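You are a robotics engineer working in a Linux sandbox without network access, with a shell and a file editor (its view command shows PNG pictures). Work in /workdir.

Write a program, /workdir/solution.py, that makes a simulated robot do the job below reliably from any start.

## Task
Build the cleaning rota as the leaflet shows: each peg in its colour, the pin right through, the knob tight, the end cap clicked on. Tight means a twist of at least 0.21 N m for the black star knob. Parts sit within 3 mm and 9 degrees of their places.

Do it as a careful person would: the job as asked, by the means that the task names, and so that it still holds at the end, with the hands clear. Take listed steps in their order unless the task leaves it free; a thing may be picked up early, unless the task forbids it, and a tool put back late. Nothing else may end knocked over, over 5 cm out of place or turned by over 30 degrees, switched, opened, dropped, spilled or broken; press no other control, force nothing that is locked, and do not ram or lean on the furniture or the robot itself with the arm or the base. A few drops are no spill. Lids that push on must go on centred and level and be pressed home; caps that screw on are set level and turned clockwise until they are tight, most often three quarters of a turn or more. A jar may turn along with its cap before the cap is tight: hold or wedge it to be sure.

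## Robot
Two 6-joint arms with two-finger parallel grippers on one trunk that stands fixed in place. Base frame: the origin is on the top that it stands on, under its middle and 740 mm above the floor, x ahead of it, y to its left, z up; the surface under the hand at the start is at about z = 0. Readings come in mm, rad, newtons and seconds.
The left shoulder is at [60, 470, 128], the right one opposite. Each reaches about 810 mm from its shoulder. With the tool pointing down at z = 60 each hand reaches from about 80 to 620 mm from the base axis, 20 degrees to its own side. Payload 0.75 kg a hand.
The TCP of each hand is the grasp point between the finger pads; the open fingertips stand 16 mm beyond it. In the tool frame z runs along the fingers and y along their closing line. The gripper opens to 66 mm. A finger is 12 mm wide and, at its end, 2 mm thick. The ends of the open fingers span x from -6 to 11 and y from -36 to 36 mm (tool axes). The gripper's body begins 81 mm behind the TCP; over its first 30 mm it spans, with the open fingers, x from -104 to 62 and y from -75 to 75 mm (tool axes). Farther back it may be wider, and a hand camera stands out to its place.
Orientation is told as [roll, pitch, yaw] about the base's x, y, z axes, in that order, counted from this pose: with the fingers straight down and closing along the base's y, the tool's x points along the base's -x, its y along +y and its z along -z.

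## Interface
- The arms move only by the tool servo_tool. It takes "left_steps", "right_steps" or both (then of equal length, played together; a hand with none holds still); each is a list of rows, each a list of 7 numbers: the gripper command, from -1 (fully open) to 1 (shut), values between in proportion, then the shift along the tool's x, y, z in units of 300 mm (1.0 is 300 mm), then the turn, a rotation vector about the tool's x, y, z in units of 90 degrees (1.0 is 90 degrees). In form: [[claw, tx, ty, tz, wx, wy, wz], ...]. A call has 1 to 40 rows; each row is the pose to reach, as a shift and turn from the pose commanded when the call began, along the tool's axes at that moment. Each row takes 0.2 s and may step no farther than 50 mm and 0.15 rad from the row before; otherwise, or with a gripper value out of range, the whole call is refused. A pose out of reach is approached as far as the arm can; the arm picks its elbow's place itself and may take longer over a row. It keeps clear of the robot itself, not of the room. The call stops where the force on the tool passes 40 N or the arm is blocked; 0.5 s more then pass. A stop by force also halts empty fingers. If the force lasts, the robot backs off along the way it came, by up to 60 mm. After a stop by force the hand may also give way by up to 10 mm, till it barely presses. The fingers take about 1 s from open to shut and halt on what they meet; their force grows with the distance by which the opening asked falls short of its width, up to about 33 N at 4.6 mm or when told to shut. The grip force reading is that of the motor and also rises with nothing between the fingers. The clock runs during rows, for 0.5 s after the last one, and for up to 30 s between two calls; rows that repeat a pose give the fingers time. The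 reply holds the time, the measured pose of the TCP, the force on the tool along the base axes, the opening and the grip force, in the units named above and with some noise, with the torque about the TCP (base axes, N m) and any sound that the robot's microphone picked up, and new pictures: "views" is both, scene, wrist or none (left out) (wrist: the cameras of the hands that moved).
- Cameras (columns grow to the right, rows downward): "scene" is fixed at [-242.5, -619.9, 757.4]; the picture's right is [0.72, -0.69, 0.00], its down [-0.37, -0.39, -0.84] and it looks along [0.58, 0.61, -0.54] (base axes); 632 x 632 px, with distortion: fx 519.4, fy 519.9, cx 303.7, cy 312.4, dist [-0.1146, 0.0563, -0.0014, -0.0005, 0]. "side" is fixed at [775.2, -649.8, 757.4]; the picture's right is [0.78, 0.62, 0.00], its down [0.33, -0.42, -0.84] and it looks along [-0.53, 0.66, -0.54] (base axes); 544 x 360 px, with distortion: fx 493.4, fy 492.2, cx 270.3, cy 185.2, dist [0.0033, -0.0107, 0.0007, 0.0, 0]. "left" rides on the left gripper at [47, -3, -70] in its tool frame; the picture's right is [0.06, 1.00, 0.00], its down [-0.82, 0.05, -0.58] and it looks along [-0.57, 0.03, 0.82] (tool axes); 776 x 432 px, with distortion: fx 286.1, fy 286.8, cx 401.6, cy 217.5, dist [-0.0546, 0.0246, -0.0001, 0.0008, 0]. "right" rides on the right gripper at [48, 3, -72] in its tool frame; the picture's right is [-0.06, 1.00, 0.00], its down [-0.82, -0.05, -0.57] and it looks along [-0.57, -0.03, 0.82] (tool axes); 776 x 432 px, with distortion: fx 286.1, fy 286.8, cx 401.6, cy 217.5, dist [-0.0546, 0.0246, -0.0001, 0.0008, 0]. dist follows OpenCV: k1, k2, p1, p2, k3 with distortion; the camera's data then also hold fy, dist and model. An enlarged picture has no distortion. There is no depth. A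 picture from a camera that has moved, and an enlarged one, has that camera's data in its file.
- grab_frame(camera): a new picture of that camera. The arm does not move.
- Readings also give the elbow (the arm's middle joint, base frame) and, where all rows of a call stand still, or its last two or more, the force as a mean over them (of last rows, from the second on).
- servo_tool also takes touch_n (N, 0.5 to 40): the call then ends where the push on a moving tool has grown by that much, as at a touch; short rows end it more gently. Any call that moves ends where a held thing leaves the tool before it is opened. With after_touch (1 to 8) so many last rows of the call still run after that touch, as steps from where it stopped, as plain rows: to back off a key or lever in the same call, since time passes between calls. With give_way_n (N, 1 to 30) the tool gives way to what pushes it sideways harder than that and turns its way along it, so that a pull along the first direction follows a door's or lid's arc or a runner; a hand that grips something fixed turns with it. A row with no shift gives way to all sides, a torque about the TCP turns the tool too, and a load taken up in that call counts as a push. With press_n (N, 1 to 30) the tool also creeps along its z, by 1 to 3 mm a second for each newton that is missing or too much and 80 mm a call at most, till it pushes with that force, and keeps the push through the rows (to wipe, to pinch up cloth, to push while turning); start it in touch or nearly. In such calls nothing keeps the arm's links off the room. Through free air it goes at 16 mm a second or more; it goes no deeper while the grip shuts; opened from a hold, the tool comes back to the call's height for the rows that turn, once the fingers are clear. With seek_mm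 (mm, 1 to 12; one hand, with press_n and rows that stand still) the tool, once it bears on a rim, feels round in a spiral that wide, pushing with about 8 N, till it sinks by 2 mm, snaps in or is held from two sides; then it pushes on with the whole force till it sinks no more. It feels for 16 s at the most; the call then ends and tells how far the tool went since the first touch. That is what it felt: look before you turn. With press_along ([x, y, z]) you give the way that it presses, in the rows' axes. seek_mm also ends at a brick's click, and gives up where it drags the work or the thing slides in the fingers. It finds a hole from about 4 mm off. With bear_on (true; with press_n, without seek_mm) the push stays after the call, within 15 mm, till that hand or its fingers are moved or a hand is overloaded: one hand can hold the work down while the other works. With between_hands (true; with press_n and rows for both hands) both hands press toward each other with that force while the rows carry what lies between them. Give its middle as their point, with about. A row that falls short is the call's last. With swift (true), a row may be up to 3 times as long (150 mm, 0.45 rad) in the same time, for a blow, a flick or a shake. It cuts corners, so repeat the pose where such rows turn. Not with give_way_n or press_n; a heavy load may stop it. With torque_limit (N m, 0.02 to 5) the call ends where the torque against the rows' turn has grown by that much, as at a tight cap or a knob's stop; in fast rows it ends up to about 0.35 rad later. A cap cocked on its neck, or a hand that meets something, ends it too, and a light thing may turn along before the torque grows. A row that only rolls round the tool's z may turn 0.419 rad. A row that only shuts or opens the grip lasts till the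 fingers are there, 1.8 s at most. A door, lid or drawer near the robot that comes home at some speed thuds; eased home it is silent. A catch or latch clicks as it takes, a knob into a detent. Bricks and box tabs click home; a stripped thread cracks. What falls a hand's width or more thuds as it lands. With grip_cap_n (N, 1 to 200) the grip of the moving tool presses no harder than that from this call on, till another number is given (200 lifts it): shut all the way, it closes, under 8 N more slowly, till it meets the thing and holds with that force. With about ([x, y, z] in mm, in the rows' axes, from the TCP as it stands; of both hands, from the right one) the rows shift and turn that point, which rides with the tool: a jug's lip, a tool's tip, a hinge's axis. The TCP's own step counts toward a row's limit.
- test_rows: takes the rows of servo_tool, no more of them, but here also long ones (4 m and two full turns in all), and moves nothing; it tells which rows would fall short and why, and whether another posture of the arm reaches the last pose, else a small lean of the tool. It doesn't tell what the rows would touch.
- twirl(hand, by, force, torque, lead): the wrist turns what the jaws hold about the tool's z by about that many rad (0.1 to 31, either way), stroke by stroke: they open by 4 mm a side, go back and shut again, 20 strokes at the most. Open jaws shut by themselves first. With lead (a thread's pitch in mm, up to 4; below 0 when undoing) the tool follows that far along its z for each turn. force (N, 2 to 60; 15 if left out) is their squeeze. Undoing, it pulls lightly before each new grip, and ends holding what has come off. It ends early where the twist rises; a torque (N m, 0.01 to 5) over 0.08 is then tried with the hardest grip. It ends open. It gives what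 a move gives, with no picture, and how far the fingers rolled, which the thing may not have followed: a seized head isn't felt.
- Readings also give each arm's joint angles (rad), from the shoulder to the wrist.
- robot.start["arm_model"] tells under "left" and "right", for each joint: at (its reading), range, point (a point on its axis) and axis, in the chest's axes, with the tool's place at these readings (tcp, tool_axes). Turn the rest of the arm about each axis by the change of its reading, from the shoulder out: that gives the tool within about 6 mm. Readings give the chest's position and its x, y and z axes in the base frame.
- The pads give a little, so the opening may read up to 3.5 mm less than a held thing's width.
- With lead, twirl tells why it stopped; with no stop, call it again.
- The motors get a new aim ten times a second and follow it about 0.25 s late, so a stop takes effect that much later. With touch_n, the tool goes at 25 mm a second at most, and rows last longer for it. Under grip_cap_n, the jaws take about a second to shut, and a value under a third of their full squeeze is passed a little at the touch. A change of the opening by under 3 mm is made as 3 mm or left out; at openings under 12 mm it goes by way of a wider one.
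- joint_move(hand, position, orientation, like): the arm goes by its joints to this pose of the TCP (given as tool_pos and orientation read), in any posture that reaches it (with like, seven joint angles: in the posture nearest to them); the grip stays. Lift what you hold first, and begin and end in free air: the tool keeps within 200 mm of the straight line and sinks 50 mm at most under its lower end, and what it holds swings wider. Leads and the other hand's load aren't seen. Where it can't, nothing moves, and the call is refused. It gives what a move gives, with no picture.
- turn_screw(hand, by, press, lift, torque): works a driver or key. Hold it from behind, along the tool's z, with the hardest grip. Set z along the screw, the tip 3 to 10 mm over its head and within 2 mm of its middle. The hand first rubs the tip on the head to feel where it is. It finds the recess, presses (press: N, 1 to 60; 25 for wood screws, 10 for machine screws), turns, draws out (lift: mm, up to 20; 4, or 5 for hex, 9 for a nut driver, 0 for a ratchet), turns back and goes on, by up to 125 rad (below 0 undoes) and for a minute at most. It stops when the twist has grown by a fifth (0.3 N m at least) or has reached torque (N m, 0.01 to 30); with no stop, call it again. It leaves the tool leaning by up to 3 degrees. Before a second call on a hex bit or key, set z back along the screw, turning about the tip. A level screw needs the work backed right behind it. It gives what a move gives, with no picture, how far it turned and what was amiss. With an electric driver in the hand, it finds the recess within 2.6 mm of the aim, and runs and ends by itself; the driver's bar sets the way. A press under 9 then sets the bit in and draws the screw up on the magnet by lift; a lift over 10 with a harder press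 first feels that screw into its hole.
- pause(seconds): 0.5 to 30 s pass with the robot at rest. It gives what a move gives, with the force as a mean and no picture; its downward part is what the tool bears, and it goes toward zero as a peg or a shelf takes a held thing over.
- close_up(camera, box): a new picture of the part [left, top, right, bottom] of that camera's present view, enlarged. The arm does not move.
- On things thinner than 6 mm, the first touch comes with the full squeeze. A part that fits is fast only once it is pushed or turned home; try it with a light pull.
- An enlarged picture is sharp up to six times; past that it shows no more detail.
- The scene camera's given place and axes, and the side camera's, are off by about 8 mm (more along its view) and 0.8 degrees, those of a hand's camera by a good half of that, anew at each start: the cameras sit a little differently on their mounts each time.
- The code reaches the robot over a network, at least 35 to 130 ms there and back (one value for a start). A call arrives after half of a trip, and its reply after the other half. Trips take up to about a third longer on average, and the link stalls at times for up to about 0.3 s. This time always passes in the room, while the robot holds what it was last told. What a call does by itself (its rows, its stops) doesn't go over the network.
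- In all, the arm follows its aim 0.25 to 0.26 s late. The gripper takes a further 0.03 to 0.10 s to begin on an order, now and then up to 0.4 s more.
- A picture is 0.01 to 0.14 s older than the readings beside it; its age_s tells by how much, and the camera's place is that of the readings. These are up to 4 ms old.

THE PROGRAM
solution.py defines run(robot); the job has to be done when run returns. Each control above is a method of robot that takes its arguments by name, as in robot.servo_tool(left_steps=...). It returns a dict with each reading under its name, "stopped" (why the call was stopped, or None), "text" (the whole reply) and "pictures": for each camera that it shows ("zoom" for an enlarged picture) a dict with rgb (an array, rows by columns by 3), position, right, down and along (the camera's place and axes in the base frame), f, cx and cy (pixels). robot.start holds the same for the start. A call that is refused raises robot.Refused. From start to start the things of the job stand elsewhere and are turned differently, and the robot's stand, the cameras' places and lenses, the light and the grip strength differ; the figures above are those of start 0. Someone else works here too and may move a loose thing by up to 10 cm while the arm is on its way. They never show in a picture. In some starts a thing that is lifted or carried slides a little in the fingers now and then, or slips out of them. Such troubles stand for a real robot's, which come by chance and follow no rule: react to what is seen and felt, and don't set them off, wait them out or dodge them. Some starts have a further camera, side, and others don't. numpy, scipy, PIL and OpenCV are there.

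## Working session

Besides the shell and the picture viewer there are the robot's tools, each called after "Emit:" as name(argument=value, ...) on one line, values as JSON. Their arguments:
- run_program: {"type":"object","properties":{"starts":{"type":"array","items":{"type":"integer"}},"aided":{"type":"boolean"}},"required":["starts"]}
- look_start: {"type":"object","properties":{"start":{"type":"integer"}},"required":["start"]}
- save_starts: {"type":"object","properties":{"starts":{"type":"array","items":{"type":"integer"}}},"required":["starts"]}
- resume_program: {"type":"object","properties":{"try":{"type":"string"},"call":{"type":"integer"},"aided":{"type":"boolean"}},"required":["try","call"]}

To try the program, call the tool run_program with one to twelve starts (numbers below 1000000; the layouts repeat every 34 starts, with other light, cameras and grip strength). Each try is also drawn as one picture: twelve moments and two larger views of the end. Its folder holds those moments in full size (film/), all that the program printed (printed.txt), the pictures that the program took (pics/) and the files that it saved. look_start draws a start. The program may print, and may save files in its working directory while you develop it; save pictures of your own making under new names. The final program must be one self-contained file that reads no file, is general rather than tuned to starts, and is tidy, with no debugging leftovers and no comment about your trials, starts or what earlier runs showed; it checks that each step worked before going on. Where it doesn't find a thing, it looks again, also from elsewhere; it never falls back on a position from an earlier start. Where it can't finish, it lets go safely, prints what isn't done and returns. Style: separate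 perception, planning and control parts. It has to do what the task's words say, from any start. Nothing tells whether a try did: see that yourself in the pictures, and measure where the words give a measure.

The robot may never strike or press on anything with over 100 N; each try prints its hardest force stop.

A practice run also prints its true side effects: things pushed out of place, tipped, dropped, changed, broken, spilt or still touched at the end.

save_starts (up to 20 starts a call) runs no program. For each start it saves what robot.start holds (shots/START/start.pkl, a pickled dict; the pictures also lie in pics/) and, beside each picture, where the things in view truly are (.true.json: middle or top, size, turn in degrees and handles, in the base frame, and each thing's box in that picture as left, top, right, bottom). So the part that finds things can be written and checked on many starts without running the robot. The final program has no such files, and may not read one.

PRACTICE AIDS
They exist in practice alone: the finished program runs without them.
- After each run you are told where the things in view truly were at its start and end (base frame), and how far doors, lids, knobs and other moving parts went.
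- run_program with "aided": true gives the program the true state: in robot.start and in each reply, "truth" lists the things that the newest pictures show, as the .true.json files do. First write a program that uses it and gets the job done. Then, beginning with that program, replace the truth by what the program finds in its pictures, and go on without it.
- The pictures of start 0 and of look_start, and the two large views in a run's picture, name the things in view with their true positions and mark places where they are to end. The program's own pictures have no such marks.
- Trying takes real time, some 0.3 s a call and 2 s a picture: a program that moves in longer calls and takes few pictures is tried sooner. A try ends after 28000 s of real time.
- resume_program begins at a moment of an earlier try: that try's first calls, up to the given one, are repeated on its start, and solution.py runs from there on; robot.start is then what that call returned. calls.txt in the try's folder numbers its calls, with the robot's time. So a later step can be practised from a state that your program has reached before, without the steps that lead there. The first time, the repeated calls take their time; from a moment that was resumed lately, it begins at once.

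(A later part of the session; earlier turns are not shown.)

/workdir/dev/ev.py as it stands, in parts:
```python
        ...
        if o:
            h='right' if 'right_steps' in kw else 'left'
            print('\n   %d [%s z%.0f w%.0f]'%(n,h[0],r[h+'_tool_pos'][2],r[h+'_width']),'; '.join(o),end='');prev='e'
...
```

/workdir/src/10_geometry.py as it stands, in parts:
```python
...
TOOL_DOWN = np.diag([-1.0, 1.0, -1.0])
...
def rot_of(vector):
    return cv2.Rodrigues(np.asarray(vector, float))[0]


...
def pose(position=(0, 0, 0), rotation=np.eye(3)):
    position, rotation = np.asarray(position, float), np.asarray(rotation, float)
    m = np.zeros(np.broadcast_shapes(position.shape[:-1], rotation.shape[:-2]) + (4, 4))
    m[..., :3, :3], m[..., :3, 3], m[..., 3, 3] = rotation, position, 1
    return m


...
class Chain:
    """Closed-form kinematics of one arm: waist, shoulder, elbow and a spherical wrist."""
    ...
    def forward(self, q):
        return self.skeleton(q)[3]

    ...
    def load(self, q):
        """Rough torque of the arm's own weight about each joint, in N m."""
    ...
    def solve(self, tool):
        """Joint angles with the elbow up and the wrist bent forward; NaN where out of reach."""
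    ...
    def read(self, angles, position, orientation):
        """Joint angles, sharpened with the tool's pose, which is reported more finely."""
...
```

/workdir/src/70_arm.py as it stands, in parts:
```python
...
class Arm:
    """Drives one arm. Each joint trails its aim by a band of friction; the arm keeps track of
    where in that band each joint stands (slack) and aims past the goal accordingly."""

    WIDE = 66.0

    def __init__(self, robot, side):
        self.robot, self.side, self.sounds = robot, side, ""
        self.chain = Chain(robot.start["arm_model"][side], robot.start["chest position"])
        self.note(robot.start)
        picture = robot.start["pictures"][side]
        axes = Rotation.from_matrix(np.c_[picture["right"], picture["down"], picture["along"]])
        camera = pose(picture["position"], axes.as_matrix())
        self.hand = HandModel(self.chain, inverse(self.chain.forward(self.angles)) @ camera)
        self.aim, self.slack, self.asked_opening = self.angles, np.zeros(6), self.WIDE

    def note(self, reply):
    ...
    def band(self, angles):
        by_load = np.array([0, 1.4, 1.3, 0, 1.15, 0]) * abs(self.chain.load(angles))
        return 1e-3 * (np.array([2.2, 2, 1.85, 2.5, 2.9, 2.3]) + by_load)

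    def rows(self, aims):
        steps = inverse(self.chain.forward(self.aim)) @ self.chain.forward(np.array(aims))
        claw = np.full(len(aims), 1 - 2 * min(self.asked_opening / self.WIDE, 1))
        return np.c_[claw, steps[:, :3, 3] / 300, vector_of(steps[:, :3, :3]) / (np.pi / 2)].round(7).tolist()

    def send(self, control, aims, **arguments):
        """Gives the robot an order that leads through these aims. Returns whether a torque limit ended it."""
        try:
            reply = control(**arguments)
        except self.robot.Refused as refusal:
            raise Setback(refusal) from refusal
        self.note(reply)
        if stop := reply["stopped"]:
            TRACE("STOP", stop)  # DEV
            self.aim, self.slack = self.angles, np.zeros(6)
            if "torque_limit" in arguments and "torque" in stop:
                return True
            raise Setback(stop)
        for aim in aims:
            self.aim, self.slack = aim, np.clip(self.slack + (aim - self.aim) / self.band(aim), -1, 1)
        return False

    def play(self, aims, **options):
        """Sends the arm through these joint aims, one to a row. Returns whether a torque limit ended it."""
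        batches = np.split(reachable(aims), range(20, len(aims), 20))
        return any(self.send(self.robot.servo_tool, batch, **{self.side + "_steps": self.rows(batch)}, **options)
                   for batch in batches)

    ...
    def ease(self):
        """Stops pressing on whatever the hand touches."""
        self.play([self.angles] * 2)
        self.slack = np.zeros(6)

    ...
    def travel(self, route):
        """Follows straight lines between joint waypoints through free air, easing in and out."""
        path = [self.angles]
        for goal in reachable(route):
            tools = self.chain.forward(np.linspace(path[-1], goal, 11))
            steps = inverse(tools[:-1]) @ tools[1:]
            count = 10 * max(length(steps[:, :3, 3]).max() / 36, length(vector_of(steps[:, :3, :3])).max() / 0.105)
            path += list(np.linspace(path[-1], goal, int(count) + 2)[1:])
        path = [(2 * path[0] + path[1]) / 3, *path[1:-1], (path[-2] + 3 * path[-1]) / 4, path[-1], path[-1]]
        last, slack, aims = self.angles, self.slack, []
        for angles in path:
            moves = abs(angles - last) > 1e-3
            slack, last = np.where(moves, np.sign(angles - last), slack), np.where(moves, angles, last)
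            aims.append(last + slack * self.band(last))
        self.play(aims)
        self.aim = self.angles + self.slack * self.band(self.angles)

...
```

Emit:
run_program(starts=[1,2,4,12,17,27], aided=true)

```text
start 1: the program ran to its end; ended at 1306 s after 790 calls; force stops 0; side effects: rt peg purple is still touched; picture: runs/030_start1/film.png
truly, at the start (base frame, mm): rota board middle [304.0, 385.0, 55.0], turned -102.0 degrees; flat spacer middle [35.0, 247.0, 4.0], turned 137.0 degrees; rota disc middle [209.0, 649.0, 14.0], turned 149.0 degrees; red room peg middle [183.0, 61.0, 20.0], turned 174.0 degrees; orange room peg middle [369.0, 118.0, 26.0], turned -90.0 degrees; yellow room peg middle [321.0, 164.0, 26.0], turned -90.0 degrees; green room peg middle [270.0, -1.0, 20.0], turned -121.0 degrees; blue room peg middle [449.0, 75.0, 20.0], turned -31.0 degrees; purple room peg middle [321.0, 118.0, 26.0], turned -90.0 degrees; black room peg middle [369.0, 164.0, 26.0], turned -90.0 degrees; white room peg middle [419.0, -35.0, 20.0], turned 152.0 degrees; red pointer middle [400.0, 607.0, 4.0], turned -85.0 degrees; lock pin middle [594.0, -26.0, 7.0], turned -138.0 degrees; tall collar middle [546.0, 57.0, 10.0], turned 122.0 degrees; title plate middle [483.0, 159.0, 31.0], turned -83.0 degrees; black star knob middle [199.0, -8.0, 8.0], turned -156.0 degrees
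truly, at the end (base frame, mm): rota board middle [292.0, 387.0, 55.0], turned -105.0 degrees; flat spacer middle [283.0, 389.0, 22.0], turned -144.0 degrees; rota disc middle [282.0, 389.0, 40.0], turned -104.0 degrees; red room peg middle [379.0, 368.0, 29.0], turned 123.0 degrees; orange room peg middle [292.0, 332.0, 41.0], turned -70.0 degrees; yellow room peg middle [244.0, 362.0, 48.0], turned 176.0 degrees; green room peg middle [225.0, 380.0, 41.0], turned -159.0 degrees; blue room peg middle [185.0, 425.0, 38.0], turned 47.0 degrees; purple room peg middle [181.0, 487.0, 20.0], turned -17.0 degrees; black room peg middle [312.0, 403.0, 49.0], turned 176.0 degrees; white room peg middle [340.0, 398.0, 42.0], turned -114.0 degrees; red pointer middle [258.0, 393.0, 57.0], turned -99.0 degrees; lock pin middle [249.0, 395.0, 48.0], turned -114.0 degrees; tall collar middle [282.0, 389.0, 74.0], turned 151.0 degrees; title plate middle [483.0, 159.0, 31.0], turned -83.0 degrees; black star knob middle [282.0, 389.0, 94.0], turned -3.0 degrees
knob: row 2 steps farther than a row can; nothing moved
knob: row 2 steps farther than a row can; nothing moved
orange peg: the fingers cannot get at it
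red peg: the fingers missed it
Not done: red peg, orange peg, yellow peg, blue peg, purple peg, black peg, knob, cap, plate

start 2: the program ran to its end; ended at 1384 s after 803 calls; force stops 0; side effects: none; picture: runs/030_start2/film.png
truly, at the start (base frame, mm): rota board middle [352.0, 108.0, 55.0], turned -79.0 degrees; flat spacer middle [578.0, -200.0, 4.0], turned -2.0 degrees; rota disc middle [253.0, 359.0, 14.0], turned 105.0 degrees; red room peg middle [321.0, -178.0, 26.0], turned -90.0 degrees; orange room peg middle [369.0, -132.0, 26.0], turned -90.0 degrees; yellow room peg middle [167.0, -42.0, 20.0], turned -128.0 degrees; green room peg middle [264.0, -89.0, 20.0], turned 48.0 degrees; blue room peg middle [369.0, -178.0, 26.0], turned -90.0 degrees; purple room peg middle [220.0, -103.0, 20.0], turned 101.0 degrees; black room peg middle [369.0, -86.0, 26.0], turned -90.0 degrees; white room peg middle [360.0, -279.0, 10.0], turned -6.0 degrees; red pointer middle [410.0, 352.0, 4.0], turned -142.0 degrees; lock pin middle [422.0, -323.0, 7.0], turned -133.0 degrees; tall collar middle [160.0, 167.0, 10.0], turned -14.0 degrees; title plate middle [467.0, -107.0, 31.0], turned -106.0 degrees; black star knob middle [194.0, -202.0, 8.0], turned -70.0 degrees
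truly, at the end (base frame, mm): rota board middle [352.0, 108.0, 55.0], turned -79.0 degrees; flat spacer middle [342.0, 106.0, 22.0], turned -55.0 degrees; rota disc middle [342.0, 107.0, 40.0], turned -77.0 degrees; red room peg middle [416.0, -151.0, 10.0], turned -59.0 degrees; orange room peg middle [376.0, 60.0, 42.0], turned -17.0 degrees; yellow room peg middle [333.0, 49.0, 42.0], turned -84.0 degrees; green room peg middle [276.0, 16.0, 29.0], turned -101.0 degrees; blue room peg middle [284.0, 116.0, 41.0], turned -85.0 degrees; purple room peg middle [312.0, 150.0, 51.0], turned 89.0 degrees; black room peg middle [343.0, 142.0, 48.0], turned -39.0 degrees; white room peg middle [99.0, -94.0, 11.0], turned 120.0 degrees; red pointer middle [319.0, 100.0, 57.0], turned -74.0 degrees; lock pin middle [311.0, 98.0, 48.0], turned 101.0 degrees; tall collar middle [160.0, 167.0, 10.0], turned -14.0 degrees; title plate middle [467.0, -108.0, 31.0], turned -106.0 degrees; black star knob middle [194.0, -202.0, 8.0], turned -70.0 degrees
purple peg: not everything has stayed in its place
black peg: the fingers missed it
black peg: it is not where it was
white peg: the disc is not where it was
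Not done: red peg, orange peg, green peg, blue peg, purple peg, black peg, white peg, collar, knob, cap, plate

start 4: the program ran to its end; ended at 1309 s after 780 calls; force stops 0; side effects: fb gauge red tipped; rt peg green on the floor; fb gauge red was pushed out of place; picture: runs/030_start4/film.png
truly, at the start (base frame, mm): rota board middle [340.0, 143.0, 55.0], turned -88.0 degrees; flat spacer middle [126.0, -131.0, 4.0], turned -12.0 degrees; rota disc middle [259.0, 415.0, 14.0], turned 49.0 degrees; red room peg middle [190.0, -122.0, 20.0], turned 108.0 degrees; orange room peg middle [373.0, -72.0, 26.0], turned -87.0 degrees; yellow room peg middle [323.0, -29.0, 26.0], turned -87.0 degrees; green room peg middle [185.0, -193.0, 20.0], turned -59.0 degrees; blue room peg middle [375.0, -118.0, 26.0], turned -87.0 degrees; purple room peg middle [325.0, -75.0, 26.0], turned -87.0 degrees; black room peg middle [416.0, -16.0, 10.0], turned 92.0 degrees; white room peg middle [239.0, -113.0, 20.0], turned -7.0 degrees; red pointer middle [581.0, 398.0, 4.0], turned -103.0 degrees; lock pin middle [402.0, -230.0, 35.0], turned -89.0 degrees; tall collar middle [85.0, 53.0, 10.0], turned 103.0 degrees; title plate middle [458.0, -68.0, 31.0], turned -87.0 degrees; black star knob middle [100.0, -36.0, 8.0], turned -105.0 degrees
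truly, at the end (base frame, mm): rota board middle [341.0, 142.0, 55.0], turned -88.0 degrees; flat spacer middle [331.0, 141.0, 22.0], turned 52.0 degrees; rota disc middle [331.0, 142.0, 40.0], turned -86.0 degrees; red room peg middle [411.0, 101.0, 38.0], turned 60.0 degrees; orange room peg middle [357.0, 91.0, 42.0], turned -6.0 degrees; yellow room peg middle [314.0, 87.0, 42.0], turned -63.0 degrees; green room peg middle [-205.0, 156.0, -720.0], turned 32.0 degrees; blue room peg middle [276.0, 161.0, 42.0], turned -179.0 degrees; purple room peg middle [304.0, 193.0, 42.0], turned -121.0 degrees; black room peg middle [349.0, 197.0, 42.0], turned -123.0 degrees; white room peg middle [387.0, 137.0, 49.0], turned 162.0 degrees; red pointer middle [307.0, 142.0, 56.0], turned -92.0 degrees; lock pin middle [299.0, 141.0, 48.0], turned 6.0 degrees; tall collar middle [85.0, 53.0, 10.0], turned 103.0 degrees; title plate middle [458.0, -68.0, 31.0], turned -87.0 degrees; black star knob middle [100.0, -36.0, 8.0], turned -105.0 degrees
purple peg: not everything has stayed in its place
red peg: the fingers missed it
red peg: the fingers cannot get at it
white peg: the fingers missed it
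Not done: red peg, green peg, white peg, collar, knob, cap, plate

start 12: the program ran to its end; ended at 1322 s after 768 calls; force stops 0; side effects: none; picture: runs/030_start12/film.png
truly, at the start (base frame, mm): rota board middle [361.0, 151.0, 55.0], turned -90.0 degrees; flat spacer middle [479.0, -283.0, 4.0], turned 89.0 degrees; rota disc middle [305.0, 441.0, 14.0], turned 102.0 degrees; red room peg middle [321.0, -128.0, 26.0], turned -90.0 degrees; orange room peg middle [369.0, -82.0, 26.0], turned -90.0 degrees; yellow room peg middle [272.0, -36.0, 20.0], turned 86.0 degrees; green room peg middle [209.0, -239.0, 20.0], turned -14.0 degrees; blue room peg middle [369.0, -128.0, 26.0], turned -90.0 degrees; purple room peg middle [207.0, 0.0, 20.0], turned -49.0 degrees; black room peg middle [359.0, 7.0, 20.0], turned -81.0 degrees; white room peg middle [358.0, -224.0, 10.0], turned -10.0 degrees; red pointer middle [435.0, 374.0, 4.0], turned 161.0 degrees; lock pin middle [540.0, -153.0, 7.0], turned 10.0 degrees; tall collar middle [85.0, -35.0, 10.0], turned 61.0 degrees; title plate middle [469.0, -71.0, 31.0], turned -96.0 degrees; black star knob middle [216.0, -160.0, 8.0], turned -42.0 degrees
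truly, at the end (base frame, mm): rota board middle [362.0, 150.0, 55.0], turned -90.0 degrees; flat spacer middle [352.0, 150.0, 22.0], turned 175.0 degrees; rota disc middle [352.0, 150.0, 40.0], turned -92.0 degrees; red room peg middle [328.0, 97.0, 42.0], turned -70.0 degrees; orange room peg middle [299.0, 129.0, 42.0], turned -47.0 degrees; yellow room peg middle [300.0, 173.0, 41.0], turned 69.0 degrees; green room peg middle [332.0, 204.0, 41.0], turned -27.0 degrees; blue room peg middle [376.0, 203.0, 41.0], turned 129.0 degrees; purple room peg middle [407.0, 170.0, 42.0], turned 34.0 degrees; black room peg middle [405.0, 125.0, 42.0], turned -13.0 degrees; white room peg middle [362.0, 187.0, 48.0], turned 8.0 degrees; red pointer middle [328.0, 152.0, 56.0], turned -96.0 degrees; lock pin middle [319.0, 152.0, 48.0], turned 119.0 degrees; tall collar middle [85.0, -35.0, 10.0], turned 61.0 degrees; title plate middle [469.0, -71.0, 31.0], turned -96.0 degrees; black star knob middle [216.0, -160.0, 8.0], turned -42.0 degrees
white peg: it is not where it was
white peg: it is not in its place
red peg: the disc is not where it was
white peg: the fingers cannot get at it
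Not done: white peg, collar, knob, cap, plate

start 17: the program ran to its end; ended at 1212 s after 701 calls; force stops 2, the hardest at 42 N; side effects: none; picture: runs/030_start17/film.png
truly, at the start (base frame, mm): rota board middle [231.0, 222.0, 55.0], turned -13.0 degrees; flat spacer middle [466.0, 302.0, 4.0], turned 94.0 degrees; rota disc middle [253.0, 493.0, 14.0], turned 31.0 degrees; red room peg middle [165.0, 37.0, 20.0], turned -20.0 degrees; orange room peg middle [369.0, -32.0, 26.0], turned -90.0 degrees; yellow room peg middle [218.0, 21.0, 10.0], turned 127.0 degrees; green room peg middle [257.0, -153.0, 20.0], turned 149.0 degrees; blue room peg middle [369.0, -78.0, 26.0], turned -90.0 degrees; purple room peg middle [219.0, -9.0, 20.0], turned 154.0 degrees; black room peg middle [369.0, 14.0, 26.0], turned -90.0 degrees; white room peg middle [442.0, -196.0, 20.0], turned -127.0 degrees; red pointer middle [436.0, 546.0, 4.0], turned -79.0 degrees; lock pin middle [558.0, -60.0, 7.0], turned -134.0 degrees; tall collar middle [355.0, -191.0, 10.0], turned -38.0 degrees; title plate middle [458.0, 71.0, 31.0], turned -80.0 degrees; black star knob middle [169.0, -62.0, 8.0], turned -75.0 degrees
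truly, at the end (base frame, mm): rota board middle [236.0, 253.0, 55.0], turned -13.0 degrees; flat spacer middle [228.0, 225.0, 27.0], turned 41.0 degrees; rota disc middle [301.0, 551.0, 14.0], turned 1.0 degrees; red room peg middle [165.0, 37.0, 20.0], turned -20.0 degrees; orange room peg middle [369.0, -32.0, 26.0], turned -90.0 degrees; yellow room peg middle [218.0, 21.0, 10.0], turned 127.0 degrees; green room peg middle [257.0, -153.0, 20.0], turned 149.0 degrees; blue room peg middle [369.0, -78.0, 26.0], turned -90.0 degrees; purple room peg middle [219.0, -9.0, 20.0], turned 154.0 degrees; black room peg middle [369.0, 14.0, 26.0], turned -90.0 degrees; white room peg middle [442.0, -196.0, 20.0], turned -127.0 degrees; red pointer middle [436.0, 546.0, 4.0], turned -79.0 degrees; lock pin middle [558.0, -60.0, 7.0], turned -134.0 degrees; tall collar middle [355.0, -191.0, 10.0], turned -38.0 degrees; title plate middle [458.0, 71.0, 31.0], turned -80.0 degrees; black star knob middle [169.0, -62.0, 8.0], turned -75.0 degrees
disc: stopped in row 2 (left hand): the force on the tool passed its limit at 42 N (the readings are from after the stop); the commanded pose is now the measured one
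disc: it does not go in
disc: it does not go in
disc: stopped in row 2 (left hand): the force on the tool passed its limit at 42 N (the readings are from after the stop); the commanded pose is now the measured one
Not done: disc, pointer, pin, red peg, orange peg, yellow peg, green peg, blue peg, purple peg, black peg, white peg, collar, knob, cap, plate

start 27: the program ran to its end; ended at 1512 s after 921 calls; force stops 0; side effects: none; picture: runs/030_start27/film.png
truly, at the start (base frame, mm): rota board middle [198.0, 145.0, 55.0], turned -84.0 degrees; flat spacer middle [201.0, -54.0, 4.0], turned 171.0 degrees; rota disc middle [304.0, 420.0, 14.0], turned -20.0 degrees; red room peg middle [321.0, -128.0, 26.0], turned -90.0 degrees; orange room peg middle [369.0, -82.0, 26.0], turned -90.0 degrees; yellow room peg middle [259.0, -29.0, 20.0], turned -94.0 degrees; green room peg middle [225.0, -113.0, 20.0], turned -172.0 degrees; blue room peg middle [369.0, -128.0, 26.0], turned -90.0 degrees; purple room peg middle [321.0, -82.0, 26.0], turned -90.0 degrees; black room peg middle [404.0, 41.0, 20.0], turned 32.0 degrees; white room peg middle [233.0, -236.0, 20.0], turned -120.0 degrees; red pointer middle [504.0, 376.0, 4.0], turned -23.0 degrees; lock pin middle [425.0, -182.0, 24.0], turned -172.0 degrees; tall collar middle [440.0, -237.0, 10.0], turned 75.0 degrees; title plate middle [464.0, -60.0, 31.0], turned -83.0 degrees; black star knob middle [132.0, -29.0, 8.0], turned -172.0 degrees
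truly, at the end (base frame, mm): rota board middle [201.0, 145.0, 55.0], turned -84.0 degrees; rota disc middle [191.0, 143.0, 40.0], turned -82.0 degrees; red room peg middle [247.0, 129.0, 42.0], turned -118.0 degrees; orange room peg middle [220.0, 93.0, 42.0], turned -109.0 degrees; yellow room peg middle [177.0, 87.0, 42.0], turned -144.0 degrees; green room peg middle [141.0, 114.0, 41.0], turned -179.0 degrees; blue room peg middle [135.0, 158.0, 42.0], turned -75.0 degrees; purple room peg middle [161.0, 194.0, 42.0], turned -54.0 degrees; black room peg middle [205.0, 200.0, 42.0], turned -44.0 degrees; white room peg middle [242.0, 172.0, 42.0], turned -30.0 degrees; red pointer middle [167.0, 138.0, 57.0], turned -77.0 degrees; lock pin middle [158.0, 137.0, 48.0], turned -114.0 degrees; tall collar middle [191.0, 144.0, 74.0], turned -59.0 degrees; title plate middle [464.0, -60.0, 31.0], turned -83.0 degrees; black star knob middle [191.0, 144.0, 96.0], turned -110.0 degrees; end cap middle [417.0, 157.0, 8.0], turned 7.0 degrees
black peg: it is not where it was
black peg: row 9 steps farther than a row can; nothing moved
knob: row 2 steps farther than a row can; nothing moved
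knob: it does not get tight
Not done: knob, cap, plate
```

```bash
cd /workdir/dev && python3 ev.py $(cd ../runs; ls -d 030*) | cut -c1-420
```

```text
== 030_start1
49 spacer L0 | 100 disc L0 | 149 pointer L15 | 181 pin L45 | 214 white L-15 | 247 green L0 | 279 red L0 | 310 blue L137> | 328 blue L53
   355 [l z69 w19] disc(1) 0 -1 0 2 0
363 black L0 | 395 yellow L0 | 426 orange L0 | 457 purple L0 | 496 collar L-15 | 527 knob L0
567 SETBACK knob row 2 steps farther than a row can; nothing moved
   647 [l z94 w27] board(1) -3 -1 0 -1 0
653 SETBACK knob row 2 steps farther than a row can; nothing moved
   654 [l z97 w36] disc(1) -3 -1 0 -1 0
   655 [l z154 w36] board(1) -9 3 0 -2 0; spacer(1) -7 3 0 -3 0; disc(1) -9 3 0 -1 0; red(1) 39 18 -13 89 90; orange(1) -10 3 -1 9 0; yellow(1) -13 24 6 -68 90; green(1) -9 4 -1 62 0; blue(1) -59 5 -4 174 180; purple(1) -93 34 -12 9 46; black(1) -12 -30 7 -95 88; white(1) -8 1 0 12 0; pointer(1) -9 2 0 3 0; pin(1) -9 2 0 0 5; collar(1) -8 3 0 -8 0; knob(1) -8 3 0 -3 0
   656 [l z240 w36] purple(1) -9 3 -10 -5 -37
716 SETBACK orange peg the fingers cannot get at it
776 red L137>
785 SETBACK red peg the fingers missed it
788 END cpu 108 mem 589
== 030_start12
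51 spacer R0> | 71 spacer L0 | 107 disc L0 | 144 pointer L0 | 178 pin R53 | 224 white R87> | 245 white L53
248 SETBACK white peg it is not where it was
309 white L53
   351 [l z58 w29] disc(1) 1 0 0 3 1
   352 [l z100 w30] disc(1) 0 0 0 -7 -1; pointer(1) 0 6 0 -14 -2; pin(1) -1 6 1 -9 -8
363 SETBACK white peg it is not in its place
423 red L-28
441 SETBACK red peg the disc is not where it was
   442 [l z156 w20] red(1) 2 -2 76 0 1
   443 [l z44 w20] red(1) -247 -296 -115 -28 1
509 red L-15 | 565 blue L45 | 600 black L0 | 634 yellow L0 | 665 orange L-28 | 696 purple L0 | 730 green L53
   744 [l z91 w20] white(1) 15 -13 -2 -44 64
   745 [l z91 w20] white(1) 8 1 0 0 0
   763 [l z58 w30] white(1) 6 1 0 -180 0
765 SETBACK white peg the fingers cannot get at it
768 END cpu 118 mem 568
== 030_start17
50 spacer L0
   51 [l z57 w41] board(1) 7 30 0 0 0
94 disc L0
118 STOP stopped in row 2 (left hand): the force on the tool passed its limit a
118 SETBACK disc stopped in row 2 (left hand): the force on the tool passed its
   119 [l z153 w27] disc(1) 0 2 15 0 2
   120 [l z47 w27] disc(1) 64 328 -106 43 3
   122 [l z36 w27] disc(1) 5 5 -10 1 -12
   123 [l z30 w27] disc(1) -1 -1 -5 0 0
186 disc L0
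354 SETBACK disc it does not go in
   355 [l z156 w27] disc(1) 0 0 6 0 0
   356 [l z75 w27] disc(1) 71 287 -80 98 1
   357 [l z43 w27] disc(1) -8 15 -32 6 -1
   359 [l z36 w27] disc(1) 3 5 -7 0 -1
   360 [l z31 w27] disc(1) -1 -1 -5 0 0
   361 [l z29 w27] disc(1) 1 0 -3 0 0
423 disc L15
593 SETBACK disc it does not go in
   594 [l z156 w27] disc(1) 0 0 7 1 1
   595 [l z86 w27] disc(1) 79 273 -71 92 0
   596 [l z49 w27] disc(1) -12 31 -38 12 0
   598 [l z39 w27] disc(1) 0 3 -9 0 -1
   599 [l z32 w27] disc(1) 0 1 -7 0 0
661 disc L0
691 STOP stopped in row 2 (left hand): the force on the tool passed its limit a
691 SETBACK disc stopped in row 2 (left hand): the force on the tool passed its
   692 [l z154 w27] disc(1) -1 1 57 0 0
   693 [l z49 w27] disc(1) 63 303 -106 15 0
   695 [l z34 w27] disc(1) 2 6 -14 0 -2
   696 [l z30 w27] disc(1) 1 -2 -4 0 0
701 END cpu 113 mem 402
== 030_start2
51 spacer R28 | 92 disc L0 | 127 pointer L15 | 170 pin R53
   198 [r z89 w14] disc(1) 0 -1 0 3 0
   201 [r z85 w25] disc(1) 0 1 0 -2 0
203 white R-87> | 224 white L53 | 258 green R-15 | 301 red R-28
   330 [l z263 w29] disc(1) 0 0 0 2 0
335 blue R0> | 354 blue L0 | 398 black L-28 | 431 yellow L0
   456 [l z72 w20] disc(1) 1 0 0 -5 1; red(1) 3 -13 28 -20 31
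   457 [l z92 w20] red(1) 13 -233 -59 -38 59; green(1) -16 -54 -13 -120 89; black(1) -22 -12 5 -9 89; white(1) -14 -28 4 48 84
   458 [l z81 w20] green(1) -1 -6 0 -180 0
478 orange R-15 | 523 purple L-15
565 SETBACK purple peg not everything has stayed in its place
627 black R0>
635 SETBACK black peg the fingers missed it
696 black R0>
699 SETBACK black peg it is not where it was
757 white L105> | 778 white L53
   789 [l z91 w20] disc(1) -1 0 1 6 3; yellow(1) 7 -1 -1 26 6; blue(1) -1 -8 5 14 4; purple(1) 0 -8 14 6 30; pin(1) 1 -6 0 15 -3
   790 [l z90 w20] disc(1) 0 0 0 -2 0
791 SETBACK white peg the disc is not where it was
   792 [l z146 w20] white(1) 0 1 56 0 1
   793 [l z100 w20] white(1) -135 -107 -46 -100 59
   794 [l z29 w20] white(1) -141 -40 -69 -86 24
   796 [l z27 w20] white(1) 3 -6 0 1 3
803 END cpu 118 mem 586
== 030_start27
50 spacer L0 | 85 disc L0 | 138 pointer L0 | 172 pin R-28 | 203 white R45 | 237 green R-15
   250 [l z269 w31] disc(1) 0 0 1 2 4
269 red R-15
   282 [l z269 w31] disc(1) 0 1 -1 -4 -4
   283 [l z269 w31] disc(1) 0 -1 0 5 0; pointer(1) 1 -6 0 16 1; pin(1) 1 -8 0 7 1
302 blue L-28
   333 [l z99 w30] disc(1) 1 0 0 -2 0
334 black L0
336 SETBACK black peg it is not where it was
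395 black L-105>
407 SETBACK black peg row 9 steps farther than a row can; nothing moved
   408 [l z40 w19] black(1) -83 -5 -59 66 -7
   410 [l z28 w19] black(1) -2 -2 -11 0 0
477 orange R-15 | 510 purple L-15 | 543 yellow L0 | 576 black R-87> | 595 black L53 | 640 collar R28 | 677 knob L0
771 SETBACK knob row 2 steps farther than a row can; nothing moved
   890 [l z98 w25] disc(1) 1 -1 0 2 0
   915 [l z98 w25] board(1) 3 0 0 0 0
917 SETBACK knob it does not get tight
919 END cpu 105 mem 430
== 030_start4
50 spacer L-15 | 146 disc L0 | 181 pointer L0 | 215 pin R-28 | 251 white L-15 | 284 green R-15
   297 [l z264 w30] white(1) 3 -13 11 24 57
   298 [l z264 w30] disc(1) 1 0 0 2 1; white(1) -28 -11 -4 -175 34
   299 [l z264 w30] white(1) 6 0 0 0 -1
318 red L-15
   344 [l z67 w20] white(1) -8 2 -1 -179 0
350 blue L-28 | 385 black R-105> | 405 black L53
   430 [l z73 w20] disc(1) 1 0 0 2 -1; red(1) 39 -16 -1 8 132; white(1) 8 1 0 -178 1
   431 [l z72 w20] disc(1) -1 0 0 -2 0; red(1) -12 -5 -4 -22 41; green(1) -152 209 -23 154 93; white(1) 23 -10 -1 173 -1
431 SOUND thud
   432 [l z70 w20] green(1) -171 -59 -12 21 -12
   433 [l z69 w20] green(1) -145 -99 -707 170 37
433 SOUND thud
   434 [l z66 w20] green(1) -19 -8 -24 11 50
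439 yellow L-15 | 473 orange L-15 | 517 purple L-15
557 SETBACK purple peg not everything has stayed in its place
619 red R137> | 640 red L-45
649 SETBACK red peg the fingers missed it
710 SETBACK red peg the fingers cannot get at it
769 white L-0
778 SETBACK white peg the fingers missed it
780 END cpu 105 mem 611
```

```bash
cd /workdir/dev && sed -i "s/h='right' if 'right_steps' in kw else 'left'/h='right' if 'right_steps' in kw or kw.get('hand')=='right' else 'left'/" ev.py && cat > jm.py <<'E'
import sys,pickle,numpy as np,re
np.set_printoptions(precision=1,suppress=True,linewidth=200)
for a in sys.argv[1:]:
    run,rng,*names=a.split(':');L=pickle.load(open(f'/workdir/runs/{run}/log.pkl','rb'));lo,hi=map(int,rng.split('-'));print('==',a)
    T={}
    for l in open(f'/workdir/runs/{run}/trace.txt'):
        w=l.split()
        if len(w)>2 and w[1] in('down','more'):T[int(w[0])]=' '.join(w[2:])
    t0=0
    for n in range(lo,hi+1):
        name,kw,r,_=L[n]
        if 't' not in r: continue
        h='right' if 'right_steps' in kw or kw.get('hand')=='right' else 'left'
        tr=' '.join('%s %d %d %d y%d t%d'%(k[:3],*t['centre'],t['yaw'],t['tilt']) for k in names for t in r.get('truth',[]) if k in t['name'])
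        print(n,name[0]+h[0],'%.1f'%(r['t']-t0) if t0 else '',*r[h+'_tool_pos'],('d %.1f %.1f %.1f'%tuple(np.subtract(r[h+'_tool_pos'],kw['position']))) if 'position' in kw else '','|',T.get(n,''),'|',tr);t0=r['t']
E
python3 jm.py 030_start4:295-300:disc 030_start4:420-431:disc 030_start27:248-254:disc 030_start2:444-457:disc
```

```text
== 030_start4:295-300:disc
295 sr  278.1 108.6 81.9  |  | dis 331 142 40 y-88 t0
296 sr 0.8 278.1 108.6 81.7  |  | dis 331 142 40 y-88 t0
297 jr 1.2 278.9 107.0 75.4 d -1.8 -0.1 -15.9 |  | dis 331 142 41 y-89 t4
298 jr 0.9 279.5 105.5 77.2 d -2.8 -1.4 -25.4 |  | dis 331 142 40 y-87 t1
299 jr 0.9 280.7 106.4 83.1 d -3.1 -2.7 -18.9 | 22 0.07 0.93 1.32 -5.3 | dis 331 142 40 y-87 t0
300 sr 0.8 280.8 106.5 83.3  |  | dis 331 142 40 y-87 t0
== 030_start4:420-431:disc
420 jl  364.1 202.3 87.1 d -0.6 0.4 -4.7 |  | dis 332 142 40 y-87 t0
421 jl 0.8 365.0 202.5 87.0 d -2.0 0.8 -12.6 |  | dis 332 142 40 y-87 t0
422 jl 0.8 365.3 202.3 84.9 d -0.1 2.3 -10.4 | 22 -0.82 -0.14 -0.11 -1.3 | dis 332 142 40 y-87 t0
423 sl 0.8 365.0 202.4 84.8  |  | dis 332 142 40 y-87 t0
425 jl 1.3 363.8 202.1 82.4 d -0.5 2.6 -8.6 | 20 0.40 -0.25 0.10 -0.9 | dis 332 142 40 y-87 t0
426 jl 0.8 364.1 201.8 81.5 d -0.0 2.3 -5.6 | 18.5 -0.15 0.12 -0.54 1.6 | dis 332 142 40 y-87 t0
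427 jl 0.8 363.8 201.9 79.3 d 0.1 2.0 -3.6 | 17.2 0.09 0.08 0.33 2.7 | dis 332 142 40 y-87 t0
428 jl 0.8 363.7 201.9 77.8 d 0.1 1.9 -2.3 | 14.8 0.27 0.28 -0.58 4.0 | dis 332 142 40 y-87 t0
429 jl 0.8 363.8 202.2 74.6 d -3.4 1.4 -5.1 | 12.5 0.52 -0.21 0.38 1.3 | dis 331 142 40 y-87 t0
430 jl 0.8 363.9 201.9 73.2 d -3.9 1.6 -5.1 | 10.8 0.28 0.08 -0.10 1.3 | dis 332 142 40 y-85 t0
431 jl 0.8 364.1 202.1 71.6 d -4.4 1.6 -4.6 | 9.1 0.33 -0.08 -0.14 2.2 | dis 331 142 40 y-87 t0
== 030_start27:248-254:disc
248 sr  135.9 116.9 84.1  |  | dis 188 144 40 y-84 t0
249 sr 0.8 135.9 116.8 83.7  |  | dis 188 144 40 y-84 t0
250 jr 1.1 137.2 113.7 73.1 d -2.0 -1.5 -15.8 |  | dis 188 144 41 y-83 t4
251 jr 0.9 139.8 115.0 90.9 d -1.4 -1.9 -23.5 |  | dis 188 145 40 y-83 t0
252 jr 0.8 139.6 114.6 82.8 d 1.0 -2.2 -19.9 | 22 -0.51 0.00 -0.98 1.1 | dis 188 145 40 y-83 t0
253 sr 0.8 139.6 114.6 82.8  |  | dis 188 145 40 y-83 t0
== 030_start2:444-457:disc
444 jl  334.1 47.0 83.8 d 0.1 2.2 -3.5 |  | dis 342 106 40 y-77 t0
445 jl 0.7 331.6 46.0 79.1 d -0.6 3.3 -6.2 |  | dis 342 106 40 y-77 t0
446 jl 0.8 334.5 41.6 83.0 d -3.8 1.8 -7.7 | 22 -0.12 2.63 -2.75 -1.0 | dis 342 106 40 y-77 t0
447 sl 0.8 334.7 41.5 83.1  |  | dis 342 106 40 y-77 t0
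449 jl 1.2 334.3 44.4 78.3 d -2.7 0.4 -10.8 | 20 0.01 -0.47 -0.02 1.2 | dis 342 106 40 y-77 t0
450 jl 0.8 334.2 44.4 76.2 d -0.8 1.8 -9.9 | 18.5 0.01 -0.46 0.58 1.1 | dis 342 106 40 y-77 t0
451 jl 0.7 334.4 45.0 73.8 d -0.5 2.6 -10.7 | 17.2 -0.17 -1.12 1.66 2.1 | dis 342 106 40 y-77 t0
452 jl 0.8 334.5 43.4 75.8 d -1.4 3.8 -8.6 | 16.5 -0.23 0.64 -1.03 -2.2 | dis 342 106 40 y-77 t0
453 sl 1.2 335.1 42.1 91.6  |  | dis 342 106 40 y-77 t0
454 sl 1.5 332.1 47.6 74.8  |  | dis 342 106 40 y-77 t0
455 sl 0.8 332.1 47.6 74.7  |  | dis 342 106 40 y-77 t0
456 jl 1.0 331.8 45.9 71.8 d -2.1 1.2 -15.7 |  | dis 343 106 40 y-81 t1
457 jl 0.8 336.8 46.1 91.8 d -2.0 1.1 -18.0 |  | dis 343 106 40 y-81 t0
```

```bash
cd /workdir/dev && cat > t61.py <<'E'
import sys,pickle,glob
exec(''.join(open(f).read() for f in sorted(glob.glob('../src/*.py'))[:2]))
np.set_printoptions(precision=2,suppress=True,linewidth=200)
for run in sys.argv[1:]:
    L=pickle.load(open(f'/workdir/runs/{run}/log.pkl','rb'));S=pickle.load(open(f'/workdir/runs/{run}/state.pkl','rb'));s=L[0][2]
    for i,h in enumerate(('left','right')):
        ch=Chain(s['arm_model'][h],s['chest position']);rd=lambda r:ch.read(r[h+'_joint angles'],r[h+'_tool_pos'],r[h+'_orientation'])
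        X=[];Y=[];last=rd(s)
        for n,(name,kw,r,_) in enumerate(L):
            if h+'_tool_pos' not in r: continue
            q=rd(r)
            if h+'_steps' in kw and n in S and n-1 in S and not r['stopped'] and abs(np.array(kw[h+'_steps'])[:,4:]).max()>1e-3 and len(kw[h+'_steps'])<20 and len(L[n-1][1].get(h+'_steps',[]))<20:
                a0,s0,s1=S[n-1]['arms'][i]['aim'],S[n-1]['arms'][i]['slack'],S[n]['arms'][i]['slack'];w=np.array(kw[h+'_steps'][-1])
                a1=ch.solve(ch.forward(a0)@pose(300*w[1:4],rot_of(w[4:]*np.pi/2)))
                l0,l1=ch.load(last),ch.load(q)
                X.append([l1-l0,s1-s0,s1*abs(l1)-s0*abs(l0)]);Y.append((a1-q)-(a0-last))
            last=q
        X=np.array(X);Y=1e3*np.array(Y);o=''
        for j in (1,2,3,4):
            c=np.linalg.lstsq(X[:,:,j],Y[:,j],rcond=None)[0];o+=' j%d %s r%.1f'%(j,c,(Y[:,j]-X[:,:,j]@c).std())
        print(run[4:],h[0],len(X),o)
        J=[(ch.solve(pose(kw['position'],Rotation.from_euler('xyz',kw['orientation']).as_matrix()@TOOL_DOWN))-rd(r),ch.load(rd(r)),S[n]['arms'][i]['slack']) for n,(name,kw,r,_) in enumerate(L) if name=='joint_move' and kw['hand']==h and n in S]
        if len(J)>20:
            D,Ld,Sl=map(np.array,zip(*J));o=''
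            for j in range(6):
                A=np.c_[Ld[:,j] if j in(1,2) else np.ones(len(D)),Sl[:,j]];c=np.linalg.lstsq(A,1e3*D[:,j],rcond=None)[0];o+=' %s r%.1f'%(c.round(1),(1e3*D[:,j]-A@c).std())
            print('     abs',o,Ld.mean(0)[1:5].round(1))
E
python3 t61.py 030_start1 030_start2 030_start4 030_start12 030_start27
```

```text
start1 l 93  j1 [-1.97  3.98  0.85] r3.9 j2 [ 3.92 14.57 -2.36] r8.2 j3 [ -6.34   1.1  -10.52] r6.4 j4 [-23.14   4.69 -18.04] r5.3
     abs  [0.4 2.9] r2.0 [-2.5  7.4] r1.9 [-1.9  6.8] r2.3 [-0.7  3.1] r2.6 [-0.7  4. ] r2.7 [0.4 3.2] r2.9 [3.6 3.6 0.1 0. ]
start1 r 39  j1 [-1.72  0.29  1.56] r3.4 j2 [-4.   30.04 -6.1 ] r3.4 j3 [31.67  0.43 36.03] r6.5 j4 [19.03  2.49 28.9 ] r2.9
start2 l 80  j1 [-2.49  1.61  1.32] r3.6 j2 [ 1.5  25.9  -5.17] r5.4 j3 [ -5.47   2.91 -16.02] r5.4 j4 [-11.13   3.52  -4.13] r5.0
     abs  [-0.2  2.5] r1.7 [-2.6 13. ] r3.5 [-1.8  6.7] r3.2 [-0.8  3.6] r3.8 [-0.8  3.6] r3.2 [-1.7  3.6] r4.0 [7.7 3.9 0.1 0.1]
start2 r 59  j1 [-1.82  1.21  1.32] r5.2 j2 [-2.59 15.15 -2.59] r6.0 j3 [12.48  1.85  5.63] r7.2 j4 [-8.28  3.77 -0.41] r4.2
     abs  [-0.3  2.4] r0.8 [-2.4 16.3] r2.7 [-1.3  6.8] r3.1 [-0.2  4. ] r2.0 [-4.7  3.6] r2.5 [1.6 3.2] r2.1 [10.1  4.5  0.   0.4]
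start4 l 90  j1 [-2.01  2.12  1.24] r4.0 j2 [ 0.33 34.49 -6.72] r6.3 j3 [ 7.63  2.17 -8.58] r6.7 j4 [-8.08  2.15  3.15] r5.6
     abs  [-0.4  2.5] r1.5 [-2.4 12.2] r1.9 [-1.8  7. ] r2.7 [-0.1  5.3] r2.4 [-1.6  2.6] r2.6 [-2.   3.4] r2.5 [6.8 4.  0.1 0.1]
start4 r 47  j1 [-2.01  0.87  1.43] r4.0 j2 [-2.65 14.51 -2.57] r4.9 j3 [34.33  0.31 34.03] r6.3 j4 [7.74 4.28 8.94] r4.5
     abs  [0.5 2.9] r1.0 [-2.  19.7] r1.7 [-2.6 11.3] r4.9 [-2.  3.] r0.8 [0.  5.6] r2.3 [0.2 2.5] r1.5 [10.5  4.6 -0.   0.4]
start12 l 86  j1 [-2.69  3.28  1.14] r3.6 j2 [ 2.54 17.62 -2.98] r5.9 j3 [ 7.68  2.6  -1.7 ] r5.7 j4 [-5.   3.1  2.4] r4.7
     abs  [0.2 2.5] r2.0 [-2.5 12.8] r2.5 [-1.6  6.9] r2.4 [0.3 4.3] r4.2 [-1.5  3.1] r2.2 [-0.   2.8] r4.5 [ 7.   3.7 -0.1 -0. ]
start12 r 46  j1 [-1.98  3.22  1.19] r4.0 j2 [ 0.68 -1.26  1.66] r5.4 j3 [15.11  1.11 11.72] r6.8 j4 [-3.84  2.77  5.91] r4.9
start27 l 104  j1 [-2.31  1.61  1.41] r2.9 j2 [-0.3  10.59 -1.11] r4.6 j3 [  6.52   3.6  -13.37] r5.2 j4 [-11.94   2.27  -4.25] r4.4
     abs  [0.5 2.9] r2.1 [-2.6  9.8] r1.7 [-1.8  7.5] r3.3 [-1.2  2.3] r2.1 [-0.9  4. ] r2.6 [0.5 1. ] r2.9 [5.1 3.7 0.  0. ]
start27 r 53  j1 [-3.15  4.13  1.04] r4.9 j2 [ 1.25 36.8  -7.62] r6.7 j3 [ 7.9  -1.6  23.43] r6.4 j4 [-1.11  4.32  4.58] r4.9
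     abs  [0.2 2.5] r1.2 [-2.2 14.7] r3.6 [-1.7  6.8] r2.9 [-0.2  3.5] r3.7 [-2.8  2.6] r2.0 [-0.3  3.1] r2.3 [10.   4.5  0.   0.3]
```

```bash
cd /workdir && python3 - <<'E'
p='src/70_arm.py';s=open(p).read()
s=s.replace('''    """Drives one arm. Each joint trails its aim by a band of friction; the arm keeps track of
    where in that band each joint stands (slack) and aims past the goal accordingly."""''','''    """Drives one arm. Each joint sags under its load and trails its aim by a band of friction; the arm
    keeps track of where in that band each joint stands (slack) and aims past the goal accordingly."""''')
s=s.replace('''        self.aim, self.slack, self.asked_opening = self.angles, np.zeros(6), self.WIDE
''','''        self.aim, self.slack, self.asked_opening = self.aim_for(self.angles), np.zeros(6), self.WIDE
''')
s=s.replace('''    def rows(self, aims):''','''    def aim_for(self, angles, slack=0.0):
        """What to aim at so that the joints come to rest at these angles."""
        return angles - 1e-3 * np.array([0, 2.4, 1.8, 3, 6, 0]) * self.chain.load(angles) + slack * self.band(angles)

    def rows(self, aims):''')
s=s.replace("            self.aim, self.slack = self.angles, np.zeros(6)\n","            self.aim, self.slack = self.aim_for(self.angles), np.zeros(6)\n")
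s=s.replace("self.play([self.angles] * 2)","self.play([self.aim_for(self.angles)] * 2)")
s=s.replace("aims.append(last + slack * self.band(last))","aims.append(self.aim_for(last, slack))")
s=s.replace("self.aim = self.angles + self.slack * self.band(self.angles)","self.aim = self.aim_for(self.angles, self.slack)")
open(p,'w').write(s)
E
cd dev; python3 jm.py 030_start12:335-352:disc:white | cut -c1-150; grep -h '^44[01] ' ../runs/030_start12/trace.txt | cut -c1-130;  grep -h twist ../runs/030_start{1,27}/trace.txt | cut -c1-135|head -12; python3 - <<'E'
import pickle,numpy as np
np.set_printoptions(precision=2,suppress=True,linewidth=200)
for run,c in(('030_start1',567),('030_start27',771),('030_start27',407)):
    S=pickle.load(open(f'/workdir/runs/{run}/state.pkl','rb'));print(S[c]['arms'][0]['aim'])
E
```

```text
== 030_start12:335-352:disc:white
335 jl  324.2 197.5 79.7 d -2.7 3.7 -4.4 |  | dis 353 150 40 y-90 t0 whi 331 205 64 y105 t0
336 jl 0.8 324.0 196.6 78.5 d -0.4 4.3 -4.1 | 22 -0.45 -0.05 -0.09 2.7 | dis 353 150 40 y-90 t0 whi 331 204 63 y105 t0
337 sl 0.8 323.6 196.1 78.5  |  | dis 353 150 40 y-90 t0 whi 331 203 63 y105 t0
339 jl 1.3 323.4 196.1 77.8 d -1.5 -0.4 -4.4 | 20 -0.15 0.92 -0.81 0.5 | dis 353 150 40 y-90 t0 whi 331 203 62 y105 t0
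340 jl 0.8 323.1 197.7 75.3 d -1.5 -0.1 -2.7 | 18.5 0.17 -0.70 0.19 3.7 | dis 353 150 40 y-90 t0 whi 330 205 59 y105 t1
341 jl 0.8 323.1 197.3 75.2 d -0.9 3.3 -2.8 | 17.2 0.15 -0.12 -0.93 3.7 | dis 353 150 40 y-90 t0 whi 330 204 59 y105 t1
342 jl 0.8 322.6 195.8 72.3 d -1.8 2.9 -2.0 | 14.8 0.50 1.06 -0.54 3.4 | dis 352 150 40 y-88 t1 whi 330 203 56 y105 t1
343 jl 0.9 322.7 196.7 68.9 d -2.5 -1.3 -2.4 | 12.5 0.50 0.25 0.65 3.1 | dis 352 150 40 y-89 t0 whi 330 204 53 y105 t1
344 jl 0.8 323.0 197.3 66.7 d -2.5 -1.3 -2.0 | 10.8 0.31 -0.19 1.16 4.0 | dis 352 150 40 y-89 t0 whi 330 204 51 y105 t1
345 jl 0.8 323.0 197.3 66.3 d -3.6 1.2 -4.1 | 9.1 0.37 -0.27 -0.24 2.9 | dis 352 150 40 y-89 t0 whi 330 204 50 y105 t1
346 jl 0.8 322.9 197.0 64.4 d -4.2 1.8 -3.9 | 7.4 0.41 -0.10 -0.02 3.2 | dis 352 150 40 y-89 t0 whi 330 204 49 y105 t1
347 jl 0.8 322.9 196.6 62.8 d -4.6 2.0 -3.5 | 5.7 0.44 0.19 -0.18 4.5 | dis 352 150 40 y-89 t0 whi 330 204 47 y105 t0
348 jl 0.8 323.1 196.4 61.5 d -3.5 -1.8 -1.9 | 4.0 0.20 0.60 -0.34 4.5 | dis 352 150 40 y-89 t0 whi 330 204 46 y105 t1
349 jl 0.9 322.9 196.7 59.2 d -3.7 -2.2 -1.2 | 2.3 0.36 0.51 0.15 4.2 | dis 352 150 40 y-89 t0 whi 330 204 43 y105 t1
350 jl 0.8 323.0 196.8 58.7 d -3.9 -2.5 -0.3 | 0.8 0.24 0.45 -0.86 6.7 | dis 352 150 40 y-89 t0 whi 330 204 43 y105 t1
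351 sl 1.2 320.6 197.7 58.3  |  | dis 352 150 40 y-86 t1 whi 327 202 42 y107 t1
352 sl 1.4 325.6 198.5 100.5  |  | dis 352 150 40 y-93 t0 whi 334 198 51 y-129 t26
441   held #121 s0.82 v0.57 [0.1 0 0 0 -0.2 0] or #122 s0.82 v0.57 [0.1 0 -0.1 0 -0.2 0]
441    zoom #123 s0.84 v1.22 [0.1 0 -0.2 0 0.2 -0.1]
441   track board  #124 s0.69 v0.09 [0.1 0 0 0.1 0 -0.1]
441   track disc  #125 s0.24 v0.29 [0.1 0.1 0 0 -0.1 0.1]
441 SETBACK red peg the disc is not where it was
561   twist 5.5 False 5.5 0.01 25.9 [-0.2 0.4 2.1] [-0.8 -0.9 0.1] knob 293 387 96 y-92 t0 board 303 385 55 y-102 t0
639   twist 5.5 False 5.5 0.05 26.3 [0.8 0.4 2.1] [3.5 -1.0 3.6] knob 293 387 95 y-45 t0 board 303 385 55 y-103 t0
647   twist 5.5 False 5.5 -0.06 26.6 [1.0 0.3 2.0] [3.9 -2.0 0.2] knob 292 387 94 y0 t0 board 301 384 55 y-103 t0
713   twist 5.5 False 5.5 0.11 24.0 [0.1 -0.8 2.9] [-2.9 4.1 0.3] knob 188 144 96 y-110 t0 board 198 145 55 y-84 t0
720   twist 5.5 False -0.0 0.05 24.8 [0.4 0.5 -0.5] [-3.2 6.3 -0.3] knob 188 144 96 y-110 t0 board 198 145 55 y-84 t0
727   twist 5.5 False -0.0 -0.03 24.6 [0.2 1.0 1.1] [-1.2 4.9 3.0] knob 188 144 96 y-110 t0 board 198 145 55 y-84 t0
734   twist 5.5 False -0.0 -0.02 24.6 [0.4 0.3 -0.2] [2.8 -4.3 -0.4] knob 189 144 96 y-110 t0 board 199 145 55 y-84 t0
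740   twist 5.5 False -0.0 -0.02 24.6 [0.4 -0.1 0.5] [1.5 -5.8 3.4] knob 189 144 96 y-110 t0 board 199 145 55 y-84 t0
746   twist 5.5 False -0.0 -0.01 24.6 [0.5 -0.2 -0.2] [-3.5 6.3 0.4] knob 189 144 96 y-110 t0 board 199 145 55 y-84 t0
751   twist 5.5 False -0.0 -0.04 24.6 [0.3 0.7 -0.1] [2.3 -5.3 4.4] knob 189 144 96 y-110 t0 board 199 145 55 y-84 t0
758   twist 5.5 False -0.0 0.01 24.6 [0.4 -0.4 0] [-4.9 8.0 -0.5] knob 189 144 96 y-110 t0 board 199 145 55 y-84 t0
765   twist 5.5 False -0.0 -0.02 24.3 [0.2 0.7 1.6] [-3.4 7.4 -0.3] knob 189 144 96 y-110 t0 board 199 145 55 y-84 t0
[-0.3  -0.24  2.28 -0.07  1.13 -2.75]
[-1.17  0.1   1.89 -0.05  1.21 -2.75]
[-1.05  0.66  0.99 -0.25  1.45  0.77]
```

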